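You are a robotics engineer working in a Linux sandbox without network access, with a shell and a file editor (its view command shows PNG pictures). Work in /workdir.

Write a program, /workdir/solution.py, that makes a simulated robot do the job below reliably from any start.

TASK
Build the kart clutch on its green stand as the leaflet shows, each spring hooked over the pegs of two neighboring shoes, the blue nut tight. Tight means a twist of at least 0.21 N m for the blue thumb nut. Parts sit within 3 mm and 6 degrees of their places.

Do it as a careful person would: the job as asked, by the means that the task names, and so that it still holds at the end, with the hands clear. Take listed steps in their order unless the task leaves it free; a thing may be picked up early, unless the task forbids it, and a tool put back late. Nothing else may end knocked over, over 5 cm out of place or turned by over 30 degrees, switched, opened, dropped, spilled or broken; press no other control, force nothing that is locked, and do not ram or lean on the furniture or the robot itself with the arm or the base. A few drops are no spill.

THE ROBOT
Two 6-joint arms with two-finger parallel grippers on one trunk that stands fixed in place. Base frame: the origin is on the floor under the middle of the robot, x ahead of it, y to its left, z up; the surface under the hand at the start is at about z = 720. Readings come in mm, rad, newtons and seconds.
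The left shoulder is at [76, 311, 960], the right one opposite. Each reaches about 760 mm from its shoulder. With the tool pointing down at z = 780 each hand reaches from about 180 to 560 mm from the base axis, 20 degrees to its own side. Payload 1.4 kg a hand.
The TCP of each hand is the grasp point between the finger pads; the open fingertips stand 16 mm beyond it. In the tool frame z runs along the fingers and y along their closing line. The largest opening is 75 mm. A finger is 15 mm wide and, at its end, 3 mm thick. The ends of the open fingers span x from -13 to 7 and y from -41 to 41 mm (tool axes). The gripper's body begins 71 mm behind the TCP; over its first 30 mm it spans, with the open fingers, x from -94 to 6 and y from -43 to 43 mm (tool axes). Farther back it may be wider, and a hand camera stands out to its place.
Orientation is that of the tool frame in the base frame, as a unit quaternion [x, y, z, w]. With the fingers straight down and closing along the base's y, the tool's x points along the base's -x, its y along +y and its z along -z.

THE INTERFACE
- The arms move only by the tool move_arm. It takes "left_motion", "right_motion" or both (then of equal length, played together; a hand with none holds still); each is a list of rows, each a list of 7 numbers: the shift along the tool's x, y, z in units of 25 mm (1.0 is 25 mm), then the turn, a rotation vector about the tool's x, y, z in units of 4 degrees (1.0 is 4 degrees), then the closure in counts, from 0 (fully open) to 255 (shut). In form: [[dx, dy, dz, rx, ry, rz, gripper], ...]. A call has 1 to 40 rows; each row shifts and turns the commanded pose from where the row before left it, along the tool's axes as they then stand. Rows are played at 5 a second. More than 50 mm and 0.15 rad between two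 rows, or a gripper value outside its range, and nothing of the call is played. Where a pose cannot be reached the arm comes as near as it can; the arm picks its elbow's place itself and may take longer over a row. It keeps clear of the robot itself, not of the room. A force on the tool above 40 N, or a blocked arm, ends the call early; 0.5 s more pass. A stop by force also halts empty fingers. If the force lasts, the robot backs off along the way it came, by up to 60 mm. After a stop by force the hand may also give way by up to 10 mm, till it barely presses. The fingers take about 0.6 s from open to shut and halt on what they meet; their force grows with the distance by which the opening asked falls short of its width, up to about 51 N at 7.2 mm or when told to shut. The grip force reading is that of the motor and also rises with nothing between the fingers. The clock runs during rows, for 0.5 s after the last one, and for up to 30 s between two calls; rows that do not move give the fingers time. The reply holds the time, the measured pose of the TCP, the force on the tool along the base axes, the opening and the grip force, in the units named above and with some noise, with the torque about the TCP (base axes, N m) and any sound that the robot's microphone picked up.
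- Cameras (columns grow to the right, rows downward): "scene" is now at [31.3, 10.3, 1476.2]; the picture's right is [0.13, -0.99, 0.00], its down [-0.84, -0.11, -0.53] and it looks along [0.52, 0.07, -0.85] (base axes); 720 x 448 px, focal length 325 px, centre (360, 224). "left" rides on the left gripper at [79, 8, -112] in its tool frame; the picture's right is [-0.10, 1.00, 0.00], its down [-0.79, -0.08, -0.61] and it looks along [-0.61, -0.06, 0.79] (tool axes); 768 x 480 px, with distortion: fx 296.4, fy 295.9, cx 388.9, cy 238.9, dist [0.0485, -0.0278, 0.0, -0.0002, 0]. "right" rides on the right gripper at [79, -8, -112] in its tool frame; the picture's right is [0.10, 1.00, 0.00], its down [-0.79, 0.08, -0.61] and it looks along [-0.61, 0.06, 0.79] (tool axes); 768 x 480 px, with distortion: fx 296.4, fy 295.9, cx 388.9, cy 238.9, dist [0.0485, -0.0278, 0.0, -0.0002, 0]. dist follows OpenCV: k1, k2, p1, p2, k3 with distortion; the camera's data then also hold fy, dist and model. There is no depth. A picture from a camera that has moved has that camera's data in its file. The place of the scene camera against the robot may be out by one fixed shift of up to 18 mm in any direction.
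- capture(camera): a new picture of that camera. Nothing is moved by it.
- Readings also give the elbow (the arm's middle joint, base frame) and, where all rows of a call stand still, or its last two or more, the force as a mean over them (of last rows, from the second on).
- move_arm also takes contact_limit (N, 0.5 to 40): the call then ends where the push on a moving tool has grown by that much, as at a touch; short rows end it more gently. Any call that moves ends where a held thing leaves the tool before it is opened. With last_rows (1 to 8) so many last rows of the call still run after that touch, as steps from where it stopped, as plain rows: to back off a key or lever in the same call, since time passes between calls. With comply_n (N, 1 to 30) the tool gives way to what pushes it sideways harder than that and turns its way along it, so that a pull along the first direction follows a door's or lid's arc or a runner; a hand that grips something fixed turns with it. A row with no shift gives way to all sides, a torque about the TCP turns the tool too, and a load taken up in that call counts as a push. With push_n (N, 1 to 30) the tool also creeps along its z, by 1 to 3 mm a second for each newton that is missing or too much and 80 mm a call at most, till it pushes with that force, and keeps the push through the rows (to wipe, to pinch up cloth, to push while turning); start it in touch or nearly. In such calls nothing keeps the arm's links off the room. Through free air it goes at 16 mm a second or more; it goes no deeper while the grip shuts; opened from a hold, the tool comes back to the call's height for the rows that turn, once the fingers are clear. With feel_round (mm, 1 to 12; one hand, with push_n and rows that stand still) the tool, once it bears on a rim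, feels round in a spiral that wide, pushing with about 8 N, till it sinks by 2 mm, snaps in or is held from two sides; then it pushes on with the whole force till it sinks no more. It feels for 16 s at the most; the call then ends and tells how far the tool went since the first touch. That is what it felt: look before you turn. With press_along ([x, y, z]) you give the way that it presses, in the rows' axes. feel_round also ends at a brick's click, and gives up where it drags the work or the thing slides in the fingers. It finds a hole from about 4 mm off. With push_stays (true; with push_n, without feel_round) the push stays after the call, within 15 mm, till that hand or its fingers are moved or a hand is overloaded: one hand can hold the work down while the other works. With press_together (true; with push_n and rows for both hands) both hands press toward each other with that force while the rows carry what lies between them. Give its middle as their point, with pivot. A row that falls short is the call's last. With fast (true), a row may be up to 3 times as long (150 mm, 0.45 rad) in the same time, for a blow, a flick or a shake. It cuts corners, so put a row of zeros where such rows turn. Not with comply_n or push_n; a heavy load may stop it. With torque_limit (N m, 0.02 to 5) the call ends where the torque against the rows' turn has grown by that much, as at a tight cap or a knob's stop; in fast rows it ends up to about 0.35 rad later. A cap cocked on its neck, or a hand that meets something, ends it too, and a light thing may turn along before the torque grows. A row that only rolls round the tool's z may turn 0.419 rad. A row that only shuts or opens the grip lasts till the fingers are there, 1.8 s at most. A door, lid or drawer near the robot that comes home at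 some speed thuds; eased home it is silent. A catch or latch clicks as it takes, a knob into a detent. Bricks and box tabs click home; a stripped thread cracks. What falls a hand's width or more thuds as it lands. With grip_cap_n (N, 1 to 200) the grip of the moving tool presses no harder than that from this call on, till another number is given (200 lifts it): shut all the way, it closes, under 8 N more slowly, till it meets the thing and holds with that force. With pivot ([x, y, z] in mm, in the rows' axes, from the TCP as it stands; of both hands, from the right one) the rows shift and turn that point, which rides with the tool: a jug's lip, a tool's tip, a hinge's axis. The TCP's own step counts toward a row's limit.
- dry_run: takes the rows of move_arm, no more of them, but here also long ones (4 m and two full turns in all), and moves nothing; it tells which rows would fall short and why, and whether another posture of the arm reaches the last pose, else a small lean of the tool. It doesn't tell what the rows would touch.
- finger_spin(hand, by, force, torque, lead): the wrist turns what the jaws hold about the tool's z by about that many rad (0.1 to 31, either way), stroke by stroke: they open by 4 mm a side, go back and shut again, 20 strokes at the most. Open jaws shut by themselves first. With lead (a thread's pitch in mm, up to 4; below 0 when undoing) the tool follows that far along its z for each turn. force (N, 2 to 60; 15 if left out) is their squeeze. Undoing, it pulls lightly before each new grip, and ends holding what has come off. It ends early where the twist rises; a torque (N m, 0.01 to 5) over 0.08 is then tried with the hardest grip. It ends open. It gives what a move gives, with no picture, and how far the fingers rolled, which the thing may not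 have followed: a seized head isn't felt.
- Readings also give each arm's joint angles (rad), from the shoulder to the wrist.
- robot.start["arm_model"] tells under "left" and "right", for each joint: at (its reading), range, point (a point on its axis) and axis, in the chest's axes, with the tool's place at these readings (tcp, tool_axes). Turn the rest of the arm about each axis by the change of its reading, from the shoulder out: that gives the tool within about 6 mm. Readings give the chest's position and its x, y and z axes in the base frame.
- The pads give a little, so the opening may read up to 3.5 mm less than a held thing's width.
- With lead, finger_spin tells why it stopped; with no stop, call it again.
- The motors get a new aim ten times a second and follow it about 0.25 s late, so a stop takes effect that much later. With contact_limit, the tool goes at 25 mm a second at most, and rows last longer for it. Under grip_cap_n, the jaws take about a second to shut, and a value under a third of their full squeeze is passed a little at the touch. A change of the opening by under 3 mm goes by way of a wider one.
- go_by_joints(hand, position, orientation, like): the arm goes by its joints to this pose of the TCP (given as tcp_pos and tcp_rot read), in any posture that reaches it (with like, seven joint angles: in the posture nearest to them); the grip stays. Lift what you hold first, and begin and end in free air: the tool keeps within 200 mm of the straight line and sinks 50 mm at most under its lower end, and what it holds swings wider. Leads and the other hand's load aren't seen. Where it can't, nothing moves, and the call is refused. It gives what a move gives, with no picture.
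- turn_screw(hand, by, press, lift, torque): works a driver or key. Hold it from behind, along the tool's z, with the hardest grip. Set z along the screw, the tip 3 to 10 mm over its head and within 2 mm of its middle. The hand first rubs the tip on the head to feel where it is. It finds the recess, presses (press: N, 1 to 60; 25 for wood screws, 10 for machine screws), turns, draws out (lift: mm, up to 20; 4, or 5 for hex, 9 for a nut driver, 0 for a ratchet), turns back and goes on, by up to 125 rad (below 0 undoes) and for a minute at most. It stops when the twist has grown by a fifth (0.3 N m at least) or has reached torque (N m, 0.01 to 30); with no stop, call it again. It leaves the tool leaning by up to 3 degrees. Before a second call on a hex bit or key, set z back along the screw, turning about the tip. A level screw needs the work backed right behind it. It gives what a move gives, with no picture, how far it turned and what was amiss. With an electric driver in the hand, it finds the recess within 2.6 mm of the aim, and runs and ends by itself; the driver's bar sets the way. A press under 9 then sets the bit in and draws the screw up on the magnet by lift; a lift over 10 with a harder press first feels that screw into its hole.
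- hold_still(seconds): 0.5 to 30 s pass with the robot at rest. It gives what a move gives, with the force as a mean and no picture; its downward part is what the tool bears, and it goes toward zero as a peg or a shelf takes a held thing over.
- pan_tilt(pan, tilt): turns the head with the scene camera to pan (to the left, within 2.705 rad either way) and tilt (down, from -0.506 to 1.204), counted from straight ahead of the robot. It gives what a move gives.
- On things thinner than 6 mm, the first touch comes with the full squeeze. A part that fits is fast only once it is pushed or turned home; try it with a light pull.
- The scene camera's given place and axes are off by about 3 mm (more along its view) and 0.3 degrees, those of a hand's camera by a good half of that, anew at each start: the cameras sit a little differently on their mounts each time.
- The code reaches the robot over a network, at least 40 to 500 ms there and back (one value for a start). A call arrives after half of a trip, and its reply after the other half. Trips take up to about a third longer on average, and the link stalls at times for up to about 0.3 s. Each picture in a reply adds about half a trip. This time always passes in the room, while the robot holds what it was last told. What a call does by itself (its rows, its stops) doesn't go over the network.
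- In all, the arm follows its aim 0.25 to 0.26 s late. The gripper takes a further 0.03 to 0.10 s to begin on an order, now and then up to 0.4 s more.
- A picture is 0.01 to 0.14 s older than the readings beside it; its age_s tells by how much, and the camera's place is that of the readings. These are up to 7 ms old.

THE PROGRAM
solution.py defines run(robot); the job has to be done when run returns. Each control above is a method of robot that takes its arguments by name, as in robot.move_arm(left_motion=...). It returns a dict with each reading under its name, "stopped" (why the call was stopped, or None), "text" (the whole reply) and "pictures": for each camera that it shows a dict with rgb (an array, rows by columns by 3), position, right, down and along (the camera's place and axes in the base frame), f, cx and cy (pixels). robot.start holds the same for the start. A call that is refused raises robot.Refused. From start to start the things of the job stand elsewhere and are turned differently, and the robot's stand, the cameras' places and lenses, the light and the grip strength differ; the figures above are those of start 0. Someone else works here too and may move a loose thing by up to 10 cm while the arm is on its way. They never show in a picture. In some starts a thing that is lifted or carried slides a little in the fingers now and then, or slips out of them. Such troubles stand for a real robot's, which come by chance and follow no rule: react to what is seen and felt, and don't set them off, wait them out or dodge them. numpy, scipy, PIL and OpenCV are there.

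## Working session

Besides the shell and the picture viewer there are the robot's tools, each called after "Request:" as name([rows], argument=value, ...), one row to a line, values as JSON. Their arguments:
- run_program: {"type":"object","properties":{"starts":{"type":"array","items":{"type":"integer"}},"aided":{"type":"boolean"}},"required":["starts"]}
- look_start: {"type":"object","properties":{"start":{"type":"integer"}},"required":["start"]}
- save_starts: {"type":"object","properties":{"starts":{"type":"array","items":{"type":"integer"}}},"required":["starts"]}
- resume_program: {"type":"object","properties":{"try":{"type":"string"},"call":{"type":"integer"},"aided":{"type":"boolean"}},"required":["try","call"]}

Start 0 reads:
t: 0.0
left_tcp_pos: [256.2, 469.5, 1006.6]
left_tcp_rot: [-0.005, 1.0, 0.006, -0.003]
left_ft_force: [0.8, 0.2, 0.4]
left_wrist_torque: [0.02, 0.01, 0.0]
left_opening: 75.0
left_grasp_force: 0.0
left_joint angles: [-0.609, 0.086, 0.0, 1.632, 1.421, 1.583, -0.597]
left_elbow: [96.3, 322.3, 1225.5]
right_tcp_pos: [270.5, -457.0, 984.0]
right_tcp_rot: [0.006, 1.0, -0.002, -0.004]
right_ft_force: [1.1, -0.2, -0.2]
right_wrist_torque: [-0.04, -0.01, 0.02]
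right_opening: 74.9
right_grasp_force: 0.1
right_joint angles: [-0.548, 0.106, 0.0, 1.698, 1.34, 1.58, -0.538]
right_elbow: [100.8, -323.4, 1222.0]
chest position: [-0.2, 0.1, 959.9]
chest axes: [[1.0, -0.0002, 0.0], [0.0002, 1.0, 0.0], [0.0, 0.0, 1.0]]
head pan, tilt: [0.133, 1.018]
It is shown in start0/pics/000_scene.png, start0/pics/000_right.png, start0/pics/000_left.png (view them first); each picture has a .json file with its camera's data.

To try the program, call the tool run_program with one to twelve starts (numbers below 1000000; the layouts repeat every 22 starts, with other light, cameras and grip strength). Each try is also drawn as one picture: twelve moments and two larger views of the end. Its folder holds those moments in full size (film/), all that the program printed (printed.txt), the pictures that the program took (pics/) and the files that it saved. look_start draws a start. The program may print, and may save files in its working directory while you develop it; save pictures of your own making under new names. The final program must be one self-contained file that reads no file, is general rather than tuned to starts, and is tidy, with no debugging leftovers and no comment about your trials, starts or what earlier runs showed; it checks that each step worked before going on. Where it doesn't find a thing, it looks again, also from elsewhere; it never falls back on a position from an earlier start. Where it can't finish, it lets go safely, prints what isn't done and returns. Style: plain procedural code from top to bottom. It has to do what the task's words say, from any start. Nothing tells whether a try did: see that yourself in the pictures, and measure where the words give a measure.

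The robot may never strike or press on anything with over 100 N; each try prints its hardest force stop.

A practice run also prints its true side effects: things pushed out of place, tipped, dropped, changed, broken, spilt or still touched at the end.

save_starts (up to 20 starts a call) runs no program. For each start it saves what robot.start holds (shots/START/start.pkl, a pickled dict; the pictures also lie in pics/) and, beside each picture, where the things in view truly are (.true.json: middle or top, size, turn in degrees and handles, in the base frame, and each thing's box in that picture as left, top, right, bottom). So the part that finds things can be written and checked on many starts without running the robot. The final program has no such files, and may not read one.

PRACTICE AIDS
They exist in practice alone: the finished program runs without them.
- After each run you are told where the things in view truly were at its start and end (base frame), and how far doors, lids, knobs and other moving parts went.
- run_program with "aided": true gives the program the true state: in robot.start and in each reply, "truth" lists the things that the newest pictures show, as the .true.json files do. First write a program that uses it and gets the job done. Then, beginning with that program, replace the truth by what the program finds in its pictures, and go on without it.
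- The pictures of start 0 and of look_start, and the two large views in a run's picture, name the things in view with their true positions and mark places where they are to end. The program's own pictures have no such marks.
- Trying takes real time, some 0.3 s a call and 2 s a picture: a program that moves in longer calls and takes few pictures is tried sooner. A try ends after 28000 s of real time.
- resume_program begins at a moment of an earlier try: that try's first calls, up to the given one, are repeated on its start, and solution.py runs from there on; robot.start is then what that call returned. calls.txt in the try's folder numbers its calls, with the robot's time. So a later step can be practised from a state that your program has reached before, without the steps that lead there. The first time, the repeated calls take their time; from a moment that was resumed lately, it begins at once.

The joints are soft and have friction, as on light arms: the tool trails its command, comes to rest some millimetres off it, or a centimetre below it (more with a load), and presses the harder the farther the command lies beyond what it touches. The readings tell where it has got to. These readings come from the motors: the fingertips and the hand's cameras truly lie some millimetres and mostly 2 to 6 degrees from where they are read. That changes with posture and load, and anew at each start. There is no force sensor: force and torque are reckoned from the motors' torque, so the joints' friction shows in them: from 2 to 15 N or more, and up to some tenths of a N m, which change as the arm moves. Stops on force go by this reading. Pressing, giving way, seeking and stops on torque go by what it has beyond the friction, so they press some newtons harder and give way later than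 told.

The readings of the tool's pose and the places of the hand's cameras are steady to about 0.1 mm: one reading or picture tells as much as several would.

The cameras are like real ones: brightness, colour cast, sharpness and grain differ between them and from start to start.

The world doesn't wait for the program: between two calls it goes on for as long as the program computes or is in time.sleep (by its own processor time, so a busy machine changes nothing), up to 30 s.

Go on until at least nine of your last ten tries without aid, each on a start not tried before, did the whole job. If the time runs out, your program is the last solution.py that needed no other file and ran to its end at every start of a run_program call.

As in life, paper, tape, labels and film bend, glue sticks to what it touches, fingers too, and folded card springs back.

```bash
cd /workdir; ls -laR . | head -50; cat start0/pics/*.json; nproc; python3 -V
```

```text
.:
total 16
drwxr-xr-x  4 agent agent 4096 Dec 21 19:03 .
drwxr-xr-x 22 root  root  4096 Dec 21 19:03 ..
drwxr-xr-x  2 agent agent 4096 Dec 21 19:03 pics
drwxr-xr-x  3 agent agent 4096 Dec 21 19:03 start0

./pics:
total 8
drwxr-xr-x 2 agent agent 4096 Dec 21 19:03 .
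drwxr-xr-x 4 agent agent 4096 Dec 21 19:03 ..

./start0:
total 12
drwxr-xr-x 3 agent agent 4096 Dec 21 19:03 .
drwxr-xr-x 4 agent agent 4096 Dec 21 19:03 ..
drwxr-xr-x 2 agent agent 4096 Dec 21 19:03 pics

./start0/pics:
total 1332
drwxr-xr-x 2 agent agent   4096 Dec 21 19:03 .
drwxr-xr-x 3 agent agent   4096 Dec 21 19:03 ..
-rw-r--r-- 1 agent agent    273 Jan  1  1970 000_left.json
-rw-r--r-- 1 agent agent 432713 Jan  1  1970 000_left.png
-rw-r--r-- 1 agent agent    274 Jan  1  1970 000_right.json
-rw-r--r-- 1 agent agent 463718 Jan  1  1970 000_right.png
-rw-r--r-- 1 agent agent    193 Jan  1  1970 000_scene.json
-rw-r--r-- 1 agent agent 441302 Jan  1  1970 000_scene.png
{"position": [179.2, 474.0, 1120.1], "right": [0.0873, 0.9961, 0.0118], "down": [0.7901, -0.0765, 0.6082], "along": [0.6068, -0.0437, -0.7937], "f": 296.4, "cx": 388.9, "cy": 238.9, "fy": 295.9, "dist": [0.0485, -0.0278, 0.0, -0.0002, 0], "model": "radial", "age_s": 0.018}{"position": [192.9, -463.1, 1097.5], "right": [-0.0843, 0.9965, -0.0042], "down": [0.7923, 0.0696, 0.6061], "along": [0.6042, 0.0478, -0.7954], "f": 296.4, "cx": 388.9, "cy": 238.9, "fy": 295.9, "dist": [0.0485, -0.0278, 0.0, -0.0002, 0], "model": "radial", "age_s": 0.028}{"position": [31.3, 10.3, 1476.2], "right": [0.1321, -0.9912, 0.0], "down": [-0.8436, -0.1124, -0.525], "along": [0.5204, 0.0693, -0.8511], "f": 325.3, "cx": 360.0, "cy": 224.0, "age_s": 0.025}2
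Python 3.13.15
```

View /workdir/start0/pics/000_scene.png

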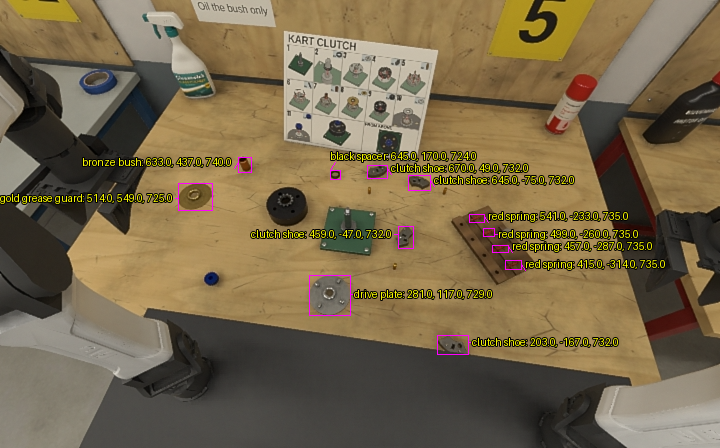

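View /workdir/start0/pics/000_right.png

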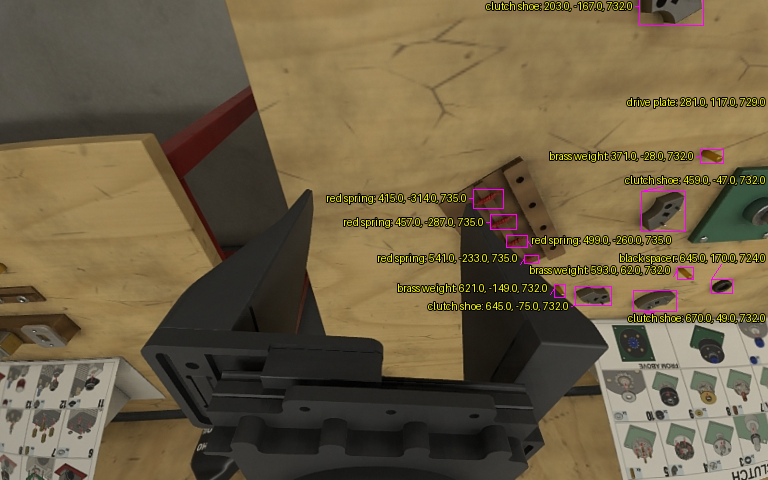

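View /workdir/start0/pics/000_left.png

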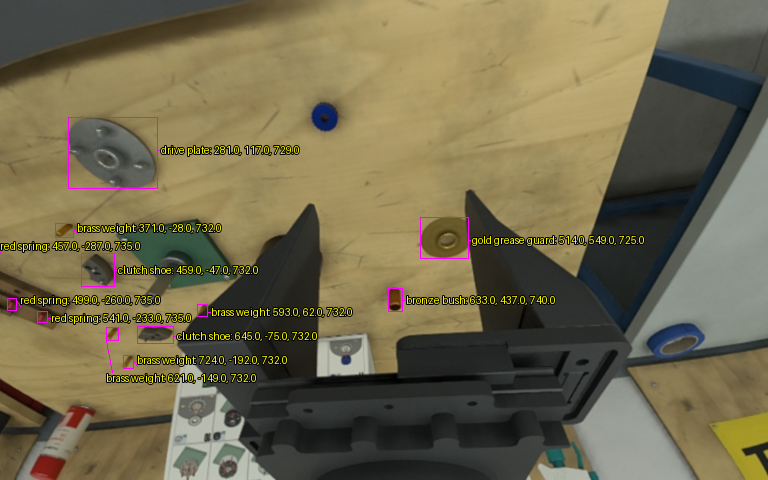

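Request:
save_starts(starts=[0,1,2,3,4,5,6,7,8,9,10,11,12,13,14,15,16,17,18,19])

```text
shots/0: start.pkl, pics/000_scene.true.json, pics/000_right.true.json, pics/000_left.true.json
shots/1: start.pkl, pics/000_scene.true.json, pics/000_right.true.json, pics/000_left.true.json
shots/2: start.pkl, pics/000_scene.true.json, pics/000_right.true.json, pics/000_left.true.json
shots/3: start.pkl, pics/000_scene.true.json, pics/000_right.true.json, pics/000_left.true.json
shots/4: start.pkl, pics/000_scene.true.json, pics/000_right.true.json, pics/000_left.true.json
shots/5: start.pkl, pics/000_scene.true.json, pics/000_right.true.json, pics/000_left.true.json
shots/6: start.pkl, pics/000_scene.true.json, pics/000_right.true.json, pics/000_left.true.json
shots/7: start.pkl, pics/000_scene.true.json, pics/000_right.true.json, pics/000_left.true.json
shots/8: start.pkl, pics/000_scene.true.json, pics/000_right.true.json, pics/000_left.true.json
shots/9: start.pkl, pics/000_scene.true.json, pics/000_right.true.json, pics/000_left.true.json
shots/10: start.pkl, pics/000_scene.true.json, pics/000_right.true.json, pics/000_left.true.json
shots/11: start.pkl, pics/000_scene.true.json, pics/000_right.true.json, pics/000_left.true.json
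shots/12: start.pkl, pics/000_scene.true.json, pics/000_right.true.json, pics/000_left.true.json
shots/13: start.pkl, pics/000_scene.true.json, pics/000_right.true.json, pics/000_left.true.json
shots/14: start.pkl, pics/000_scene.true.json, pics/000_right.true.json, pics/000_left.true.json
shots/15: start.pkl, pics/000_scene.true.json, pics/000_right.true.json, pics/000_left.true.json
shots/16: start.pkl, pics/000_scene.true.json, pics/000_right.true.json, pics/000_left.true.json
shots/17: start.pkl, pics/000_scene.true.json, pics/000_right.true.json, pics/000_left.true.json
shots/18: start.pkl, pics/000_scene.true.json, pics/000_right.true.json, pics/000_left.true.json
shots/19: start.pkl, pics/000_scene.true.json, pics/000_right.true.json, pics/000_left.true.json
```

Request:
look_start(start=1)

```text
t: 0.0
left_tcp_pos: [280.9, 184.4, 1023.1]
left_tcp_rot: [0.007, 1.0, 0.005, 0.004]
left_ft_force: [-0.6, -0.8, -0.3]
left_wrist_torque: [0.04, -0.02, 0.01]
left_opening: 75.0
left_grasp_force: 0.1
left_joint angles: [0.421, 0.073, 0.0, 1.576, 1.489, 1.585, 0.407]
left_elbow: [97.8, 283.9, 1223.2]
right_tcp_pos: [283.2, -429.7, 981.4]
right_tcp_rot: [0.006, 1.0, -0.003, -0.011]
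right_ft_force: [0.3, -0.4, 0.2]
right_wrist_torque: [0.0, 0.03, -0.01]
right_opening: 74.9
right_grasp_force: 0.1
right_joint angles: [-0.445, 0.108, 0.0, 1.707, 1.34, 1.585, -0.433]
right_elbow: [103.0, -321.1, 1221.7]
chest position: [-0.2, -0.0, 960.2]
chest axes: [[1.0, 0.0, 0.0], [0.0, 1.0, 0.0], [0.0, 0.0, 1.0]]
head pan, tilt: [0.342, 1.093]
pictures: runs/002_start1/pics/000_scene.png, runs/002_start1/pics/000_right.png, runs/002_start1/pics/000_left.png
```

```bash
cd /workdir; cat shots/0/pics/000_scene.true.json; echo; ls shots/0/pics; python3 -c "
import pickle
s=pickle.load(open('shots/0/start.pkl','rb'))
for k,v in s.items():
    if k=='pictures':
        for c,p in v.items(): print(c,{a:(b if a!='rgb' else b.shape) for a,b in p.items()})
    else: print(k,repr(v))
"; pip list 2>/dev/null; free -g
```

```text
{"time_s": 0.0, "things": [{"name": "black spacer", "centre": [645.0, 170.0, 724.0], "size": [30.0, 30.0, 8.0], "yaw": 79.0, "tilt": 0, "foot_top_z": [720.0, 728.0], "box": [330, 170, 340, 179]}, {"name": "drive plate", "centre": [281.0, 117.0, 729.0], "size": [96.0, 96.0, 18.0], "yaw": 153.0, "tilt": 0, "foot_top_z": [720.0, 738.0], "box": [309, 275, 350, 315]}, {"name": "clutch shoe", "centre": [203.0, -167.0, 732.0], "size": [32.0, 64.0, 24.0], "yaw": 162.0, "tilt": 0, "foot_top_z": [720.0, 744.0], "box": [437, 335, 468, 354]}, {"name": "brass weight", "centre": [593.0, 62.0, 732.0], "size": [9.0, 9.0, 25.0], "yaw": 81.0, "tilt": 0, "foot_top_z": [720.0, 745.0]}, {"name": "red spring", "centre": [415.0, -314.0, 735.0], "size": [45.0, 8.0, 8.0], "yaw": -57.0, "tilt": 0, "foot_top_z": [731.0, 739.0], "box": [505, 260, 521, 269]}, {"name": "clutch shoe", "centre": [645.0, -75.0, 732.0], "size": [32.0, 64.0, 24.0], "yaw": -12.0, "tilt": 0, "foot_top_z":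 [720.0, 744.0], "box": [408, 175, 430, 190]}, {"name": "brass weight", "centre": [724.0, -192.0, 732.0], "size": [9.0, 9.0, 25.0], "yaw": 175.0, "tilt": 0, "foot_top_z": [720.0, 745.0]}, {"name": "red spring", "centre": [457.0, -287.0, 735.0], "size": [45.0, 8.0, 8.0], "yaw": -57.0, "tilt": 0, "foot_top_z": [731.0, 739.0], "box": [492, 245, 508, 252]}, {"name": "clutch shoe", "centre": [670.0, 49.0, 732.0], "size": [32.0, 64.0, 24.0], "yaw": -151.0, "tilt": 0, "foot_top_z": [720.0, 744.0], "box": [367, 165, 387, 178]}, {"name": "brass weight", "centre": [371.0, -28.0, 732.0], "size": [9.0, 9.0, 25.0], "yaw": 152.0, "tilt": 0, "foot_top_z": [720.0, 745.0]}, {"name": "red spring", "centre": [499.0, -260.0, 735.0], "size": [45.0, 8.0, 8.0], "yaw": -57.0, "tilt": 0, "foot_top_z": [731.0, 739.0], "box": [483, 228, 494, 236]}, {"name": "clutch shoe", "centre": [459.0, -47.0, 732.0], "size": [32.0, 64.0, 24.0], "yaw": 73.0, "tilt": 0, "foot_top_z": [720.0, 744.0], "box": [398, 226, 413, 248]}, {"name": "brass weight", "centre": [621.0, -149.0, 732.0], "size": [9.0, 9.0, 25.0], "yaw": -118.0, "tilt": 0, "foot_top_z": [720.0, 745.0]}, {"name": "red spring", "centre": [541.0, -233.0, 735.0], "size": [45.0, 8.0, 8.0], "yaw": -57.0, "tilt": 0, "foot_top_z": [731.0, 739.0], "box": [469, 214, 484, 222]}, {"name": "bronze bush", "centre": [633.0, 437.0, 740.0], "size": [25.0, 25.0, 40.0], "yaw": -106.0, "tilt": 0, "foot_top_z": [720.0, 760.0], "box": [238, 157, 251, 172]}, {"name": "gold grease guard", "centre": [514.0, 549.0, 725.0], "size": [92.0, 92.0, 10.0], "yaw": 106.0, "tilt": 0, "foot_top_z": [720.0, 730.0], "box": [178, 183, 212, 210]}]}
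000_left.json
000_left.png
000_left.true.json
000_right.json
000_right.png
000_right.true.json
000_scene.json
000_scene.png
000_scene.true.json
stopped None
text 't: 0.0\nleft_tcp_pos: [256.2, 469.5, 1006.6]\nleft_tcp_rot: [-0.005, 1.0, 0.006, -0.003]\nleft_ft_force: [0.8, 0.2, 0.4]\nleft_wrist_torque: [0.02, 0.01, 0.0]\nleft_opening: 75.0\nleft_grasp_force: 0.0\nleft_joint angles: [-0.609, 0.086, 0.0, 1.632, 1.421, 1.583, -0.597]\nleft_elbow: [96.3, 322.3, 1225.5]\nright_tcp_pos: [270.5, -457.0, 984.0]\nright_tcp_rot: [0.006, 1.0, -0.002, -0.004]\nright_ft_force: [1.1, -0.2, -0.2]\nright_wrist_torque: [-0.04, -0.01, 0.02]\nright_opening: 74.9\nright_grasp_force: 0.1\nright_joint angles: [-0.548, 0.106, 0.0, 1.698, 1.34, 1.58, -0.538]\nright_elbow: [100.8, -323.4, 1222.0]\nchest position: [-0.2, 0.1, 959.9]\nchest axes: [[1.0, -0.0002, 0.0], [0.0002, 1.0, 0.0], [0.0, 0.0, 1.0]]\nhead pan, tilt: [0.133, 1.018]'
t 0.0
left_tcp_pos [256.2, 469.5, 1006.6]
left_tcp_rot [-0.005, 1.0, 0.006, -0.003]
left_ft_force [0.8, 0.2, 0.4]
left_wrist_torque [0.02, 0.01, 0.0]
left_opening 75.0
left_grasp_force 0.0
left_joint angles [-0.609, 0.086, 0.0, 1.632, 1.421, 1.583, -0.597]
left_elbow [96.3, 322.3, 1225.5]
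right_tcp_pos [270.5, -457.0, 984.0]
right_tcp_rot [0.006, 1.0, -0.002, -0.004]
right_ft_force [1.1, -0.2, -0.2]
right_wrist_torque [-0.04, -0.01, 0.02]
right_opening 74.9
right_grasp_force 0.1
right_joint angles [-0.548, 0.106, 0.0, 1.698, 1.34, 1.58, -0.538]
right_elbow [100.8, -323.4, 1222.0]
chest position [-0.2, 0.1, 959.9]
chest axes [[1.0, -0.0002, 0.0], [0.0002, 1.0, 0.0], [0.0, 0.0, 1.0]]
head pan, tilt [0.133, 1.018]
scene {'position': array([  31.3,   10.3, 1476.2]), 'right': array([ 0.1321, -0.9912,  0.    ]), 'down': array([-0.8436, -0.1124, -0.525 ]), 'along': array([ 0.5204,  0.0693, -0.8511]), 'f': 325.3, 'cx': 360.0, 'cy': 224.0, 'age_s': 0.025, 'rgb': (448, 720, 3)}
right {'position': array([ 192.9, -463.1, 1097.5]), 'right': array([-0.0843,  0.9965, -0.0042]), 'down': array([0.7923, 0.0696, 0.6061]), 'along': array([ 0.6042,  0.0478, -0.7954]), 'f': 296.4, 'cx': 388.9, 'cy': 238.9, 'fy': 295.9, 'dist': array([ 0.0485, -0.0278,  0.    , -0.0002,  0.    ]), 'model': 'radial', 'age_s': 0.028, 'rgb': (480, 768, 3)}
left {'position': array([ 179.2,  474. , 1120.1]), 'right': array([0.0873, 0.9961, 0.0118]), 'down': array([ 0.7901, -0.0765,  0.6082]), 'along': array([ 0.6068, -0.0437, -0.7937]), 'f': 296.4, 'cx': 388.9, 'cy': 238.9, 'fy': 295.9, 'dist': array([ 0.0485, -0.0278,  0.    , -0.0002,  0.    ]), 'model': 'radial', 'age_s': 0.018, 'rgb': (480, 768, 3)}
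arm_model {'left': {'at': [-0.60912, 0.08535, 0.0, 1.63188, 1.4214, 1.58319, -0.5976], 'range': [[-2.58309, 3.01942], [-1.53589, 2.05949], [0.0, 0.0], [0.03491, 3.05433], [-1.53589, 1.53589], [0.03491, 3.10669], [-2.05949, 2.05949]], 'point': [[60.0, 300.0, -40.9], [76.4, 311.4, 0.0], [76.4, 311.4, 0.0], [94.9, 324.3, 263.0], [300.8, 468.0, 286.6], [333.4, 490.7, 212.7], [300.8, 468.6, 177.3]], 'axis': [[0.0, 0.0, -1.0], [-0.5722, 0.8201, 0.0], [0.0, 0.0, 0.0], [-0.5722, 0.8201, 0.0], [-0.5722, 0.8201, 0.0], [0.8201, 0.5722, 0.0029], [0.0047, -0.0118, 0.9999]], 'slides': [False, False, False, False, False, False, False], 'tcp': [256.2, 469.6, 46.5], 'tool_axes': [[-0.9999, -0.0115, 0.0046], [-0.0115, 0.9999, 0.0119], [-0.0047, 0.0118, -0.9999]]}, 'right': {'at': [-0.54891, 0.10629, 0.0, 1.69855, 1.34129, 1.57952, -0.53669], 'range': [[-2.58309, 3.01942], [-1.53589, 2.05949], [0.0, 0.0], [0.03491, 3.05433], [-1.53589, 1.53589], [0.03491, 3.10669], [-2.05949, 2.05949]], 'point': [[60.0, -300.0, -40.9], [77.1, -310.4, 0.0], [77.1, -310.4, 0.0], [101.0, -325.0, 262.5], [316.2, -456.6, 264.1], [349.6, -477.1, 189.9], [315.6, -456.6, 154.8]], 'axis': [[0.0, 0.0, 1.0], [0.5217, 0.8531, 0.0], [0.0, 0.0, 0.0], [0.5217, 0.8531, 0.0], [0.5217, 0.8531, 0.0], [-0.8531, 0.5217, 0.0045], [-0.0084, -0.005, -1.0]], 'slides': [False, False, False, False, False, False, False], 'tcp': [270.5, -456.8, 24.1], 'tool_axes': [[-0.9999, 0.0121, 0.0083], [0.0121, 0.9999, -0.0051], [-0.0084, -0.005, -1.0]]}}
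               total        used        free      shared  buff/cache   available
Mem:               3           0           3           0           0           3
Swap:              0           0           0
```

View /workdir/runs/002_start1/pics/000_scene.png

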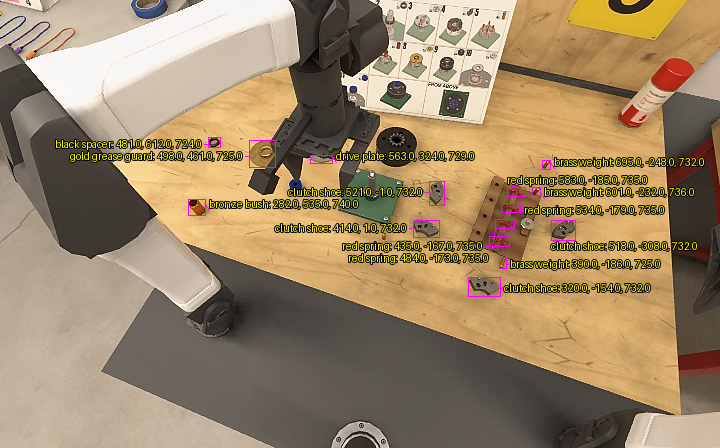

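```bash
cd /workdir; mkdir -p v; python3 -c "
from PIL import Image
import json
im=Image.open('shots/0/pics/000_scene.png').crop((270,20,450,165)).resize((1440,1160),Image.LANCZOS); im.save('v/a.png')
for j in range(0,20,4):
    W=Image.new('RGB',(1440,896))
    for i in range(4):
        W.paste(Image.open(f'shots/{j+i}/pics/000_scene.png'),((i%2)*720,(i//2)*448))
    W.save(f'v/m{j}.png')
for s in range(20):
    seen={}
    for c in ['scene','left','right']:
        for t in json.load(open(f'shots/{s}/pics/000_{c}.true.json'))['things']:
            seen[(t['name'],tuple(t['centre']))]=t
    print(s)
    for k in sorted(seen):
        t=seen[k]; print('   ',t['name'],t['centre'],t['size'],t['yaw'],t['tilt'],t['foot_top_z'], {a:b for a,b in t.items() if a not in ('name','centre','size','yaw','tilt','foot_top_z','box')} or '')
" > v/list.txt; head -150 v/list.txt
```

```text
0
    black spacer [645.0, 170.0, 724.0] [30.0, 30.0, 8.0] 79.0 0 [720.0, 728.0] 
    brass weight [371.0, -28.0, 732.0] [9.0, 9.0, 25.0] 152.0 0 [720.0, 745.0] 
    brass weight [593.0, 62.0, 732.0] [9.0, 9.0, 25.0] 81.0 0 [720.0, 745.0] 
    brass weight [621.0, -149.0, 732.0] [9.0, 9.0, 25.0] -118.0 0 [720.0, 745.0] 
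    brass weight [724.0, -192.0, 732.0] [9.0, 9.0, 25.0] 175.0 0 [720.0, 745.0] 
    bronze bush [633.0, 437.0, 740.0] [25.0, 25.0, 40.0] -106.0 0 [720.0, 760.0] 
    clutch shoe [203.0, -167.0, 732.0] [32.0, 64.0, 24.0] 162.0 0 [720.0, 744.0] 
    clutch shoe [459.0, -47.0, 732.0] [32.0, 64.0, 24.0] 73.0 0 [720.0, 744.0] 
    clutch shoe [645.0, -75.0, 732.0] [32.0, 64.0, 24.0] -12.0 0 [720.0, 744.0] 
    clutch shoe [670.0, 49.0, 732.0] [32.0, 64.0, 24.0] -151.0 0 [720.0, 744.0] 
    drive plate [281.0, 117.0, 729.0] [96.0, 96.0, 18.0] 153.0 0 [720.0, 738.0] 
    gold grease guard [514.0, 549.0, 725.0] [92.0, 92.0, 10.0] 106.0 0 [720.0, 730.0] 
    red spring [415.0, -314.0, 735.0] [45.0, 8.0, 8.0] -57.0 0 [731.0, 739.0] 
    red spring [457.0, -287.0, 735.0] [45.0, 8.0, 8.0] -57.0 0 [731.0, 739.0] 
    red spring [499.0, -260.0, 735.0] [45.0, 8.0, 8.0] -57.0 0 [731.0, 739.0] 
    red spring [541.0, -233.0, 735.0] [45.0, 8.0, 8.0] -57.0 0 [731.0, 739.0] 
1
    black spacer [481.0, 612.0, 724.0] [30.0, 30.0, 8.0] 101.0 0 [720.0, 728.0] 
    brass weight [361.0, 86.0, 732.0] [9.0, 9.0, 25.0] 114.0 0 [720.0, 745.0] 
    brass weight [390.0, -186.0, 725.0] [9.0, 9.0, 25.0] 82.0 90 [719.0, 730.0] 
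    brass weight [601.0, -232.0, 736.0] [9.0, 9.0, 25.0] -168.0 0 [724.0, 749.0] 
    brass weight [695.0, -248.0, 732.0] [9.0, 9.0, 25.0] -94.0 0 [720.0, 745.0] 
    bronze bush [282.0, 535.0, 740.0] [25.0, 25.0, 40.0] -161.0 0 [720.0, 760.0] 
    clutch shoe [320.0, -154.0, 732.0] [32.0, 64.0, 24.0] 0.0 0 [720.0, 744.0] 
    clutch shoe [414.0, 1.0, 732.0] [32.0, 64.0, 24.0] -7.0 0 [720.0, 744.0] 
    clutch shoe [518.0, -308.0, 732.0] [32.0, 64.0, 24.0] 53.0 0 [720.0, 744.0] 
    clutch shoe [521.0, -1.0, 732.0] [32.0, 64.0, 24.0] -84.0 0 [720.0, 744.0] 
    drive plate [563.0, 324.0, 729.0] [96.0, 96.0, 18.0] 25.0 0 [720.0, 738.0] 
    gold grease guard [498.0, 461.0, 725.0] [92.0, 92.0, 10.0] 81.0 0 [720.0, 730.0] 
    red spring [435.0, -167.0, 735.0] [45.0, 8.0, 8.0] -97.0 0 [731.0, 739.0] 
    red spring [484.0, -173.0, 735.0] [45.0, 8.0, 8.0] -97.0 0 [731.0, 739.0] 
    red spring [534.0, -179.0, 735.0] [45.0, 8.0, 8.0] -97.0 0 [731.0, 739.0] 
    red spring [583.0, -185.0, 735.0] [45.0, 8.0, 8.0] -97.0 0 [731.0, 739.0] 
2
    black spacer [353.0, 403.0, 724.0] [30.0, 30.0, 8.0] 67.0 0 [720.0, 728.0] 
    brass weight [563.0, -283.0, 736.0] [9.0, 9.0, 25.0] -44.0 0 [724.0, 749.0] 
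    brass weight [634.0, -371.0, 732.0] [9.0, 9.0, 25.0] -180.0 0 [720.0, 745.0] 
    bronze bush [453.0, 478.0, 740.0] [25.0, 25.0, 40.0] -125.0 0 [720.0, 760.0] 
    clutch drum [609.0, 55.0, 745.0] [106.0, 106.0, 50.0] 28.0 0 [720.0, 770.0] 
    clutch shoe [311.0, -139.0, 732.0] [32.0, 64.0, 24.0] 170.0 0 [720.0, 744.0] 
    clutch shoe [435.0, -6.0, 732.0] [32.0, 64.0, 24.0] 160.0 0 [720.0, 744.0] 
    clutch shoe [441.0, -101.0, 732.0] [32.0, 64.0, 24.0] -15.0 0 [720.0, 744.0] 
    clutch shoe [550.0, -88.0, 732.0] [32.0, 64.0, 24.0] -153.0 0 [720.0, 744.0] 
    drive plate [322.0, 27.0, 729.0] [96.0, 96.0, 18.0] 35.0 0 [720.0, 738.0] 
    gold grease guard [389.0, 266.0, 725.0] [92.0, 92.0, 10.0] 138.0 0 [720.0, 730.0] 
    red spring [408.0, -232.0, 735.0] [45.0, 8.0, 8.0] -89.0 0 [731.0, 739.0] 
    red spring [458.0, -232.0, 735.0] [45.0, 8.0, 8.0] -89.0 0 [731.0, 739.0] 
    red spring [508.0, -231.0, 735.0] [45.0, 8.0, 8.0] -89.0 0 [731.0, 739.0] 
    red spring [558.0, -231.0, 735.0] [45.0, 8.0, 8.0] -89.0 0 [731.0, 739.0] 
    thrust washer [483.0, -279.0, 733.0] [30.0, 30.0, 3.0] -89.0 0 [732.0, 735.0] 
3
    black spacer [611.0, 70.0, 724.0] [30.0, 30.0, 8.0] -165.0 0 [720.0, 728.0] 
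    brass weight [446.0, -131.0, 732.0] [9.0, 9.0, 25.0] -17.0 0 [720.0, 745.0] 
    brass weight [501.0, -404.0, 732.0] [9.0, 9.0, 25.0] 50.0 0 [720.0, 745.0] 
    brass weight [567.0, -98.0, 732.0] [9.0, 9.0, 25.0] 19.0 0 [720.0, 745.0] 
    brass weight [591.0, -392.0, 732.0] [9.0, 9.0, 25.0] -136.0 0 [720.0, 745.0] 
    bronze bush [376.0, 351.0, 740.0] [25.0, 25.0, 40.0] 49.0 0 [720.0, 760.0] 
    clutch shoe [353.0, -155.0, 732.0] [32.0, 64.0, 24.0] -51.0 0 [720.0, 744.0] 
    clutch shoe [510.0, 191.0, 732.0] [32.0, 64.0, 24.0] -9.0 0 [720.0, 744.0] 
    clutch shoe [617.0, -153.0, 732.0] [32.0, 64.0, 24.0] 160.0 0 [720.0, 744.0] 
    clutch shoe [645.0, -327.0, 732.0] [32.0, 64.0, 24.0] -7.0 0 [720.0, 744.0] 
    drive plate [314.0, 142.0, 729.0] [96.0, 96.0, 18.0] 77.0 0 [720.0, 738.0] 
    gold grease guard [469.0, 475.0, 725.0] [92.0, 92.0, 10.0] -69.0 0 [720.0, 730.0] 
    red spring [362.0, -287.0, 735.0] [45.0, 8.0, 8.0] -91.0 0 [731.0, 739.0] 
    red spring [412.0, -288.0, 735.0] [45.0, 8.0, 8.0] -91.0 0 [731.0, 739.0] 
    red spring [462.0, -289.0, 735.0] [45.0, 8.0, 8.0] -91.0 0 [731.0, 739.0] 
    red spring [512.0, -290.0, 735.0] [45.0, 8.0, 8.0] -91.0 0 [731.0, 739.0] 
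4
    black spacer [573.0, 43.0, 724.0] [30.0, 30.0, 8.0] 1.0 0 [720.0, 728.0] 
    brass weight [366.0, -294.0, 732.0] [9.0, 9.0, 25.0] 54.0 0 [720.0, 745.0] 
    brass weight [368.0, -237.0, 732.0] [9.0, 9.0, 25.0] -79.0 0 [720.0, 745.0] 
    brass weight [389.0, -116.0, 732.0] [9.0, 9.0, 25.0] 3.0 0 [720.0, 745.0] 
    brass weight [658.0, -220.0, 732.0] [9.0, 9.0, 25.0] 114.0 0 [720.0, 745.0] 
    bronze bush [399.0, 282.0, 740.0] [25.0, 25.0, 40.0] -67.0 0 [720.0, 760.0] 
    clutch shoe [296.0, -120.0, 732.0] [32.0, 64.0, 24.0] -56.0 0 [720.0, 744.0] 
    clutch shoe [324.0, 8.0, 732.0] [32.0, 64.0, 24.0] -42.0 0 [720.0, 744.0] 
    clutch shoe [580.0, -25.0, 732.0] [32.0, 64.0, 24.0] -88.0 0 [720.0, 744.0] 
    clutch shoe [650.0, -132.0, 732.0] [32.0, 64.0, 24.0] -81.0 0 [720.0, 744.0] 
    drive plate [375.0, 152.0, 729.0] [96.0, 96.0, 18.0] -64.0 0 [720.0, 738.0] 
    gold grease guard [510.0, 358.0, 725.0] [92.0, 92.0, 10.0] -49.0 0 [720.0, 730.0] 
    red spring [462.0, -350.0, 735.0] [45.0, 8.0, 8.0] -120.0 0 [731.0, 739.0] 
    red spring [505.0, -375.0, 735.0] [45.0, 8.0, 8.0] -120.0 0 [731.0, 739.0] 
    red spring [548.0, -400.0, 735.0] [45.0, 8.0, 8.0] -120.0 0 [731.0, 739.0] 
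    red spring [592.0, -425.0, 735.0] [45.0, 8.0, 8.0] -120.0 0 [731.0, 739.0] 
5
    black spacer [424.0, 318.0, 724.0] [30.0, 30.0, 8.0] -102.0 0 [720.0, 728.0] 
    brass weight [376.0, -119.0, 732.0] [9.0, 9.0, 25.0] 139.0 0 [720.0, 745.0] 
    brass weight [619.0, -21.0, 732.0] [9.0, 9.0, 25.0] 38.0 0 [720.0, 745.0] 
    brass weight [706.0, -368.0, 732.0] [9.0, 9.0, 25.0] -20.0 0 [720.0, 745.0] 
    bronze bush [545.0, 1.0, 740.0] [25.0, 25.0, 40.0] 87.0 0 [720.0, 760.0] 
    clutch drum [610.0, 178.0, 745.0] [106.0, 106.0, 50.0] -137.0 0 [720.0, 770.0] 
    clutch shoe [246.0, -241.0, 732.0] [32.0, 64.0, 24.0] -148.0 0 [720.0, 744.0] 
    clutch shoe [435.0, -446.0, 732.0] [32.0, 64.0, 24.0] 164.0 0 [720.0, 744.0] 
    clutch shoe [442.0, -108.0, 732.0] [32.0, 64.0, 24.0] 66.0 0 [720.0, 744.0] 
    clutch shoe [580.0, -98.0, 732.0] [32.0, 64.0, 24.0] 109.0 0 [720.0, 744.0] 
    drive plate [295.0, 137.0, 729.0] [96.0, 96.0, 18.0] -157.0 0 [720.0, 738.0] 
    gold grease guard [267.0, 340.0, 725.0] [92.0, 92.0, 10.0] -109.0 0 [720.0, 730.0] 
    red spring [415.0, -295.0, 735.0] [45.0, 8.0, 8.0] -90.0 0 [731.0, 739.0] 
    red spring [465.0, -295.0, 735.0] [45.0, 8.0, 8.0] -90.0 0 [731.0, 739.0] 
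    red spring [515.0, -295.0, 735.0] [45.0, 8.0, 8.0] -90.0 0 [731.0, 739.0] 
    red spring [565.0, -295.0, 735.0] [45.0, 8.0, 8.0] -90.0 0 [731.0, 739.0] 
6
    black spacer [552.0, 54.0, 724.0] [30.0, 30.0, 8.0] 164.0 0 [720.0, 728.0] 
    brass weight [457.0, -77.0, 732.0] [9.0, 9.0, 25.0] -111.0 0 [720.0, 745.0] 
    brass weight [513.0, -65.0, 732.0] [9.0, 9.0, 25.0] -25.0 0 [720.0, 745.0] 
    brass weight [538.0, -251.0, 736.0] [9.0, 9.0, 25.0] 89.0 0 [724.0, 749.0] 
    brass weight [698.0, -162.0, 732.0] [9.0, 9.0, 25.0] 111.0 0 [720.0, 745.0] 
    bronze bush [310.0, 552.0, 740.0] [25.0, 25.0, 40.0] 61.0 0 [720.0, 760.0] 
    clutch shoe [308.0, -73.0, 732.0] [32.0, 64.0, 24.0] 51.0 0 [720.0, 744.0] 
    clutch shoe [326.0, 183.0, 732.0] [32.0, 64.0, 24.0] -66.0 0 [720.0, 744.0] 
    clutch shoe [405.0, 27.0, 732.0] [32.0, 64.0, 24.0] 110.0 0 [720.0, 744.0] 
    clutch shoe [608.0, -31.0, 732.0] [32.0, 64.0, 24.0] 42.0 0 [720.0, 744.0] 
    drive plate [244.0, 328.0, 729.0] [96.0, 96.0, 18.0] 105.0 0 [720.0, 738.0] 
    gold grease guard [540.0, 475.0, 725.0] [92.0, 92.0, 10.0] 112.0 0 [720.0, 730.0] 
    red spring [388.0, -246.0, 735.0] [45.0, 8.0, 8.0] -70.0 0 [731.0, 739.0] 
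    red spring [435.0, -229.0, 735.0] [45.0, 8.0, 8.0] -70.0 0 [731.0, 739.0] 
    red spring [482.0, -213.0, 735.0] [45.0, 8.0, 8.0] -70.0 0 [731.0, 739.0] 
    red spring [529.0, -196.0, 735.0] [45.0, 8.0, 8.0] -70.0 0 [731.0, 739.0] 
7
    black spacer [366.0, 376.0, 724.0] [30.0, 30.0, 8.0] 78.0 0 [720.0, 728.0] 
    brass weight [440.0, -70.0, 732.0] [9.0, 9.0, 25.0] -28.0 0 [720.0, 745.0] 
    brass weight [521.0, -159.0, 732.0] [9.0, 9.0, 25.0] 39.0 0 [720.0, 745.0] 
    brass weight [703.0, -37.0, 732.0] [9.0, 9.0, 25.0] 66.0 0 [720.0, 745.0] 
    bronze bush [352.0, 63.0, 740.0] [25.0, 25.0, 40.0] -113.0 0 [720.0, 760.0] 
    clutch drum [648.0, 84.0, 745.0] [106.0, 106.0, 50.0] -12.0 0 [720.0, 770.0] 
    clutch shoe [358.0, -135.0, 732.0] [32.0, 64.0, 24.0] -169.0 0 [720.0, 744.0] 
    clutch shoe [470.0, -407.0, 732.0] [32.0, 64.0, 24.0] 54.0 0 [720.0, 744.0] 
    clutch shoe [551.0, 119.0, 732.0] [32.0, 64.0, 24.0] -174.0 0 [720.0, 744.0] 
    clutch shoe [638.0, -199.0, 732.0] [32.0, 64.0, 24.0] -68.0 0 [720.0, 744.0] 
    drive plate [516.0, -73.0, 729.0] [96.0, 96.0, 18.0] -6.0 0 [720.0, 738.0] 
    gold grease guard [437.0, 273.0, 725.0] [92.0, 92.0, 10.0] -60.0 0 [720.0, 730.0] 
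    red spring [406.0, -250.0, 735.0] [45.0, 8.0, 8.0] -90.0 0 [731.0, 739.0] 
    red spring [456.0, -251.0, 735.0] [45.0, 8.0, 8.0] -90.0 0 [731.0, 739.0] 
    red spring [506.0, -251.0, 735.0] [45.0, 8.0, 8.0] -90.0 0 [731.0, 739.0] 
    red spring [556.0, -251.0, 735.0] [45.0, 8.0, 8.0] -90.0 0 [731.0, 739.0] 
8
    black spacer [466.0, 275.0, 724.0] [30.0, 30.0, 8.0] -160.0 0 [720.0, 728.0] 
    brass weight [439.0, 26.0, 732.0] [9.0, 9.0, 25.0] 111.0 0 [720.0, 745.0] 
    brass weight [446.0, -295.0, 736.0] [9.0, 9.0, 25.0] -141.0 0 [724.0, 749.0] 
    brass weight [488.0, 31.0, 732.0] [9.0, 9.0, 25.0] -75.0 0 [720.0, 745.0] 
    brass weight [619.0, 185.0, 732.0] [9.0, 9.0, 25.0] 105.0 0 [720.0, 745.0] 
    bronze bush [529.0, 300.0, 740.0] [25.0, 25.0, 40.0] -80.0 0 [720.0, 760.0] 
    clutch shoe [586.0, 37.0, 732.0] [32.0, 64.0, 24.0] 113.0 0 [720.0, 744.0] 
    clutch shoe [631.0, -45.0, 732.0] [32.0, 64.0, 24.0] -88.0 0 [720.0, 744.0] 
    clutch shoe [633.0, 113.0, 732.0] [32.0, 64.0, 24.0] 116.0 0 [720.0, 744.0] 
    clutch shoe [726.0, -184.0, 732.0] [32.0, 64.0, 24.0] 157.0 0 [720.0, 744.0] 
    drive plate [342.0, 151.0, 729.0] [96.0, 96.0, 18.0] -151.0 0 [720.0, 738.0] 
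    gold grease guard [463.0, 453.0, 725.0] [92.0, 92.0, 10.0] -32.0 0 [720.0, 730.0] 
    red spring [409.0, -254.0, 735.0] [45.0, 8.0, 8.0] -74.0 0 [731.0, 739.0] 
```

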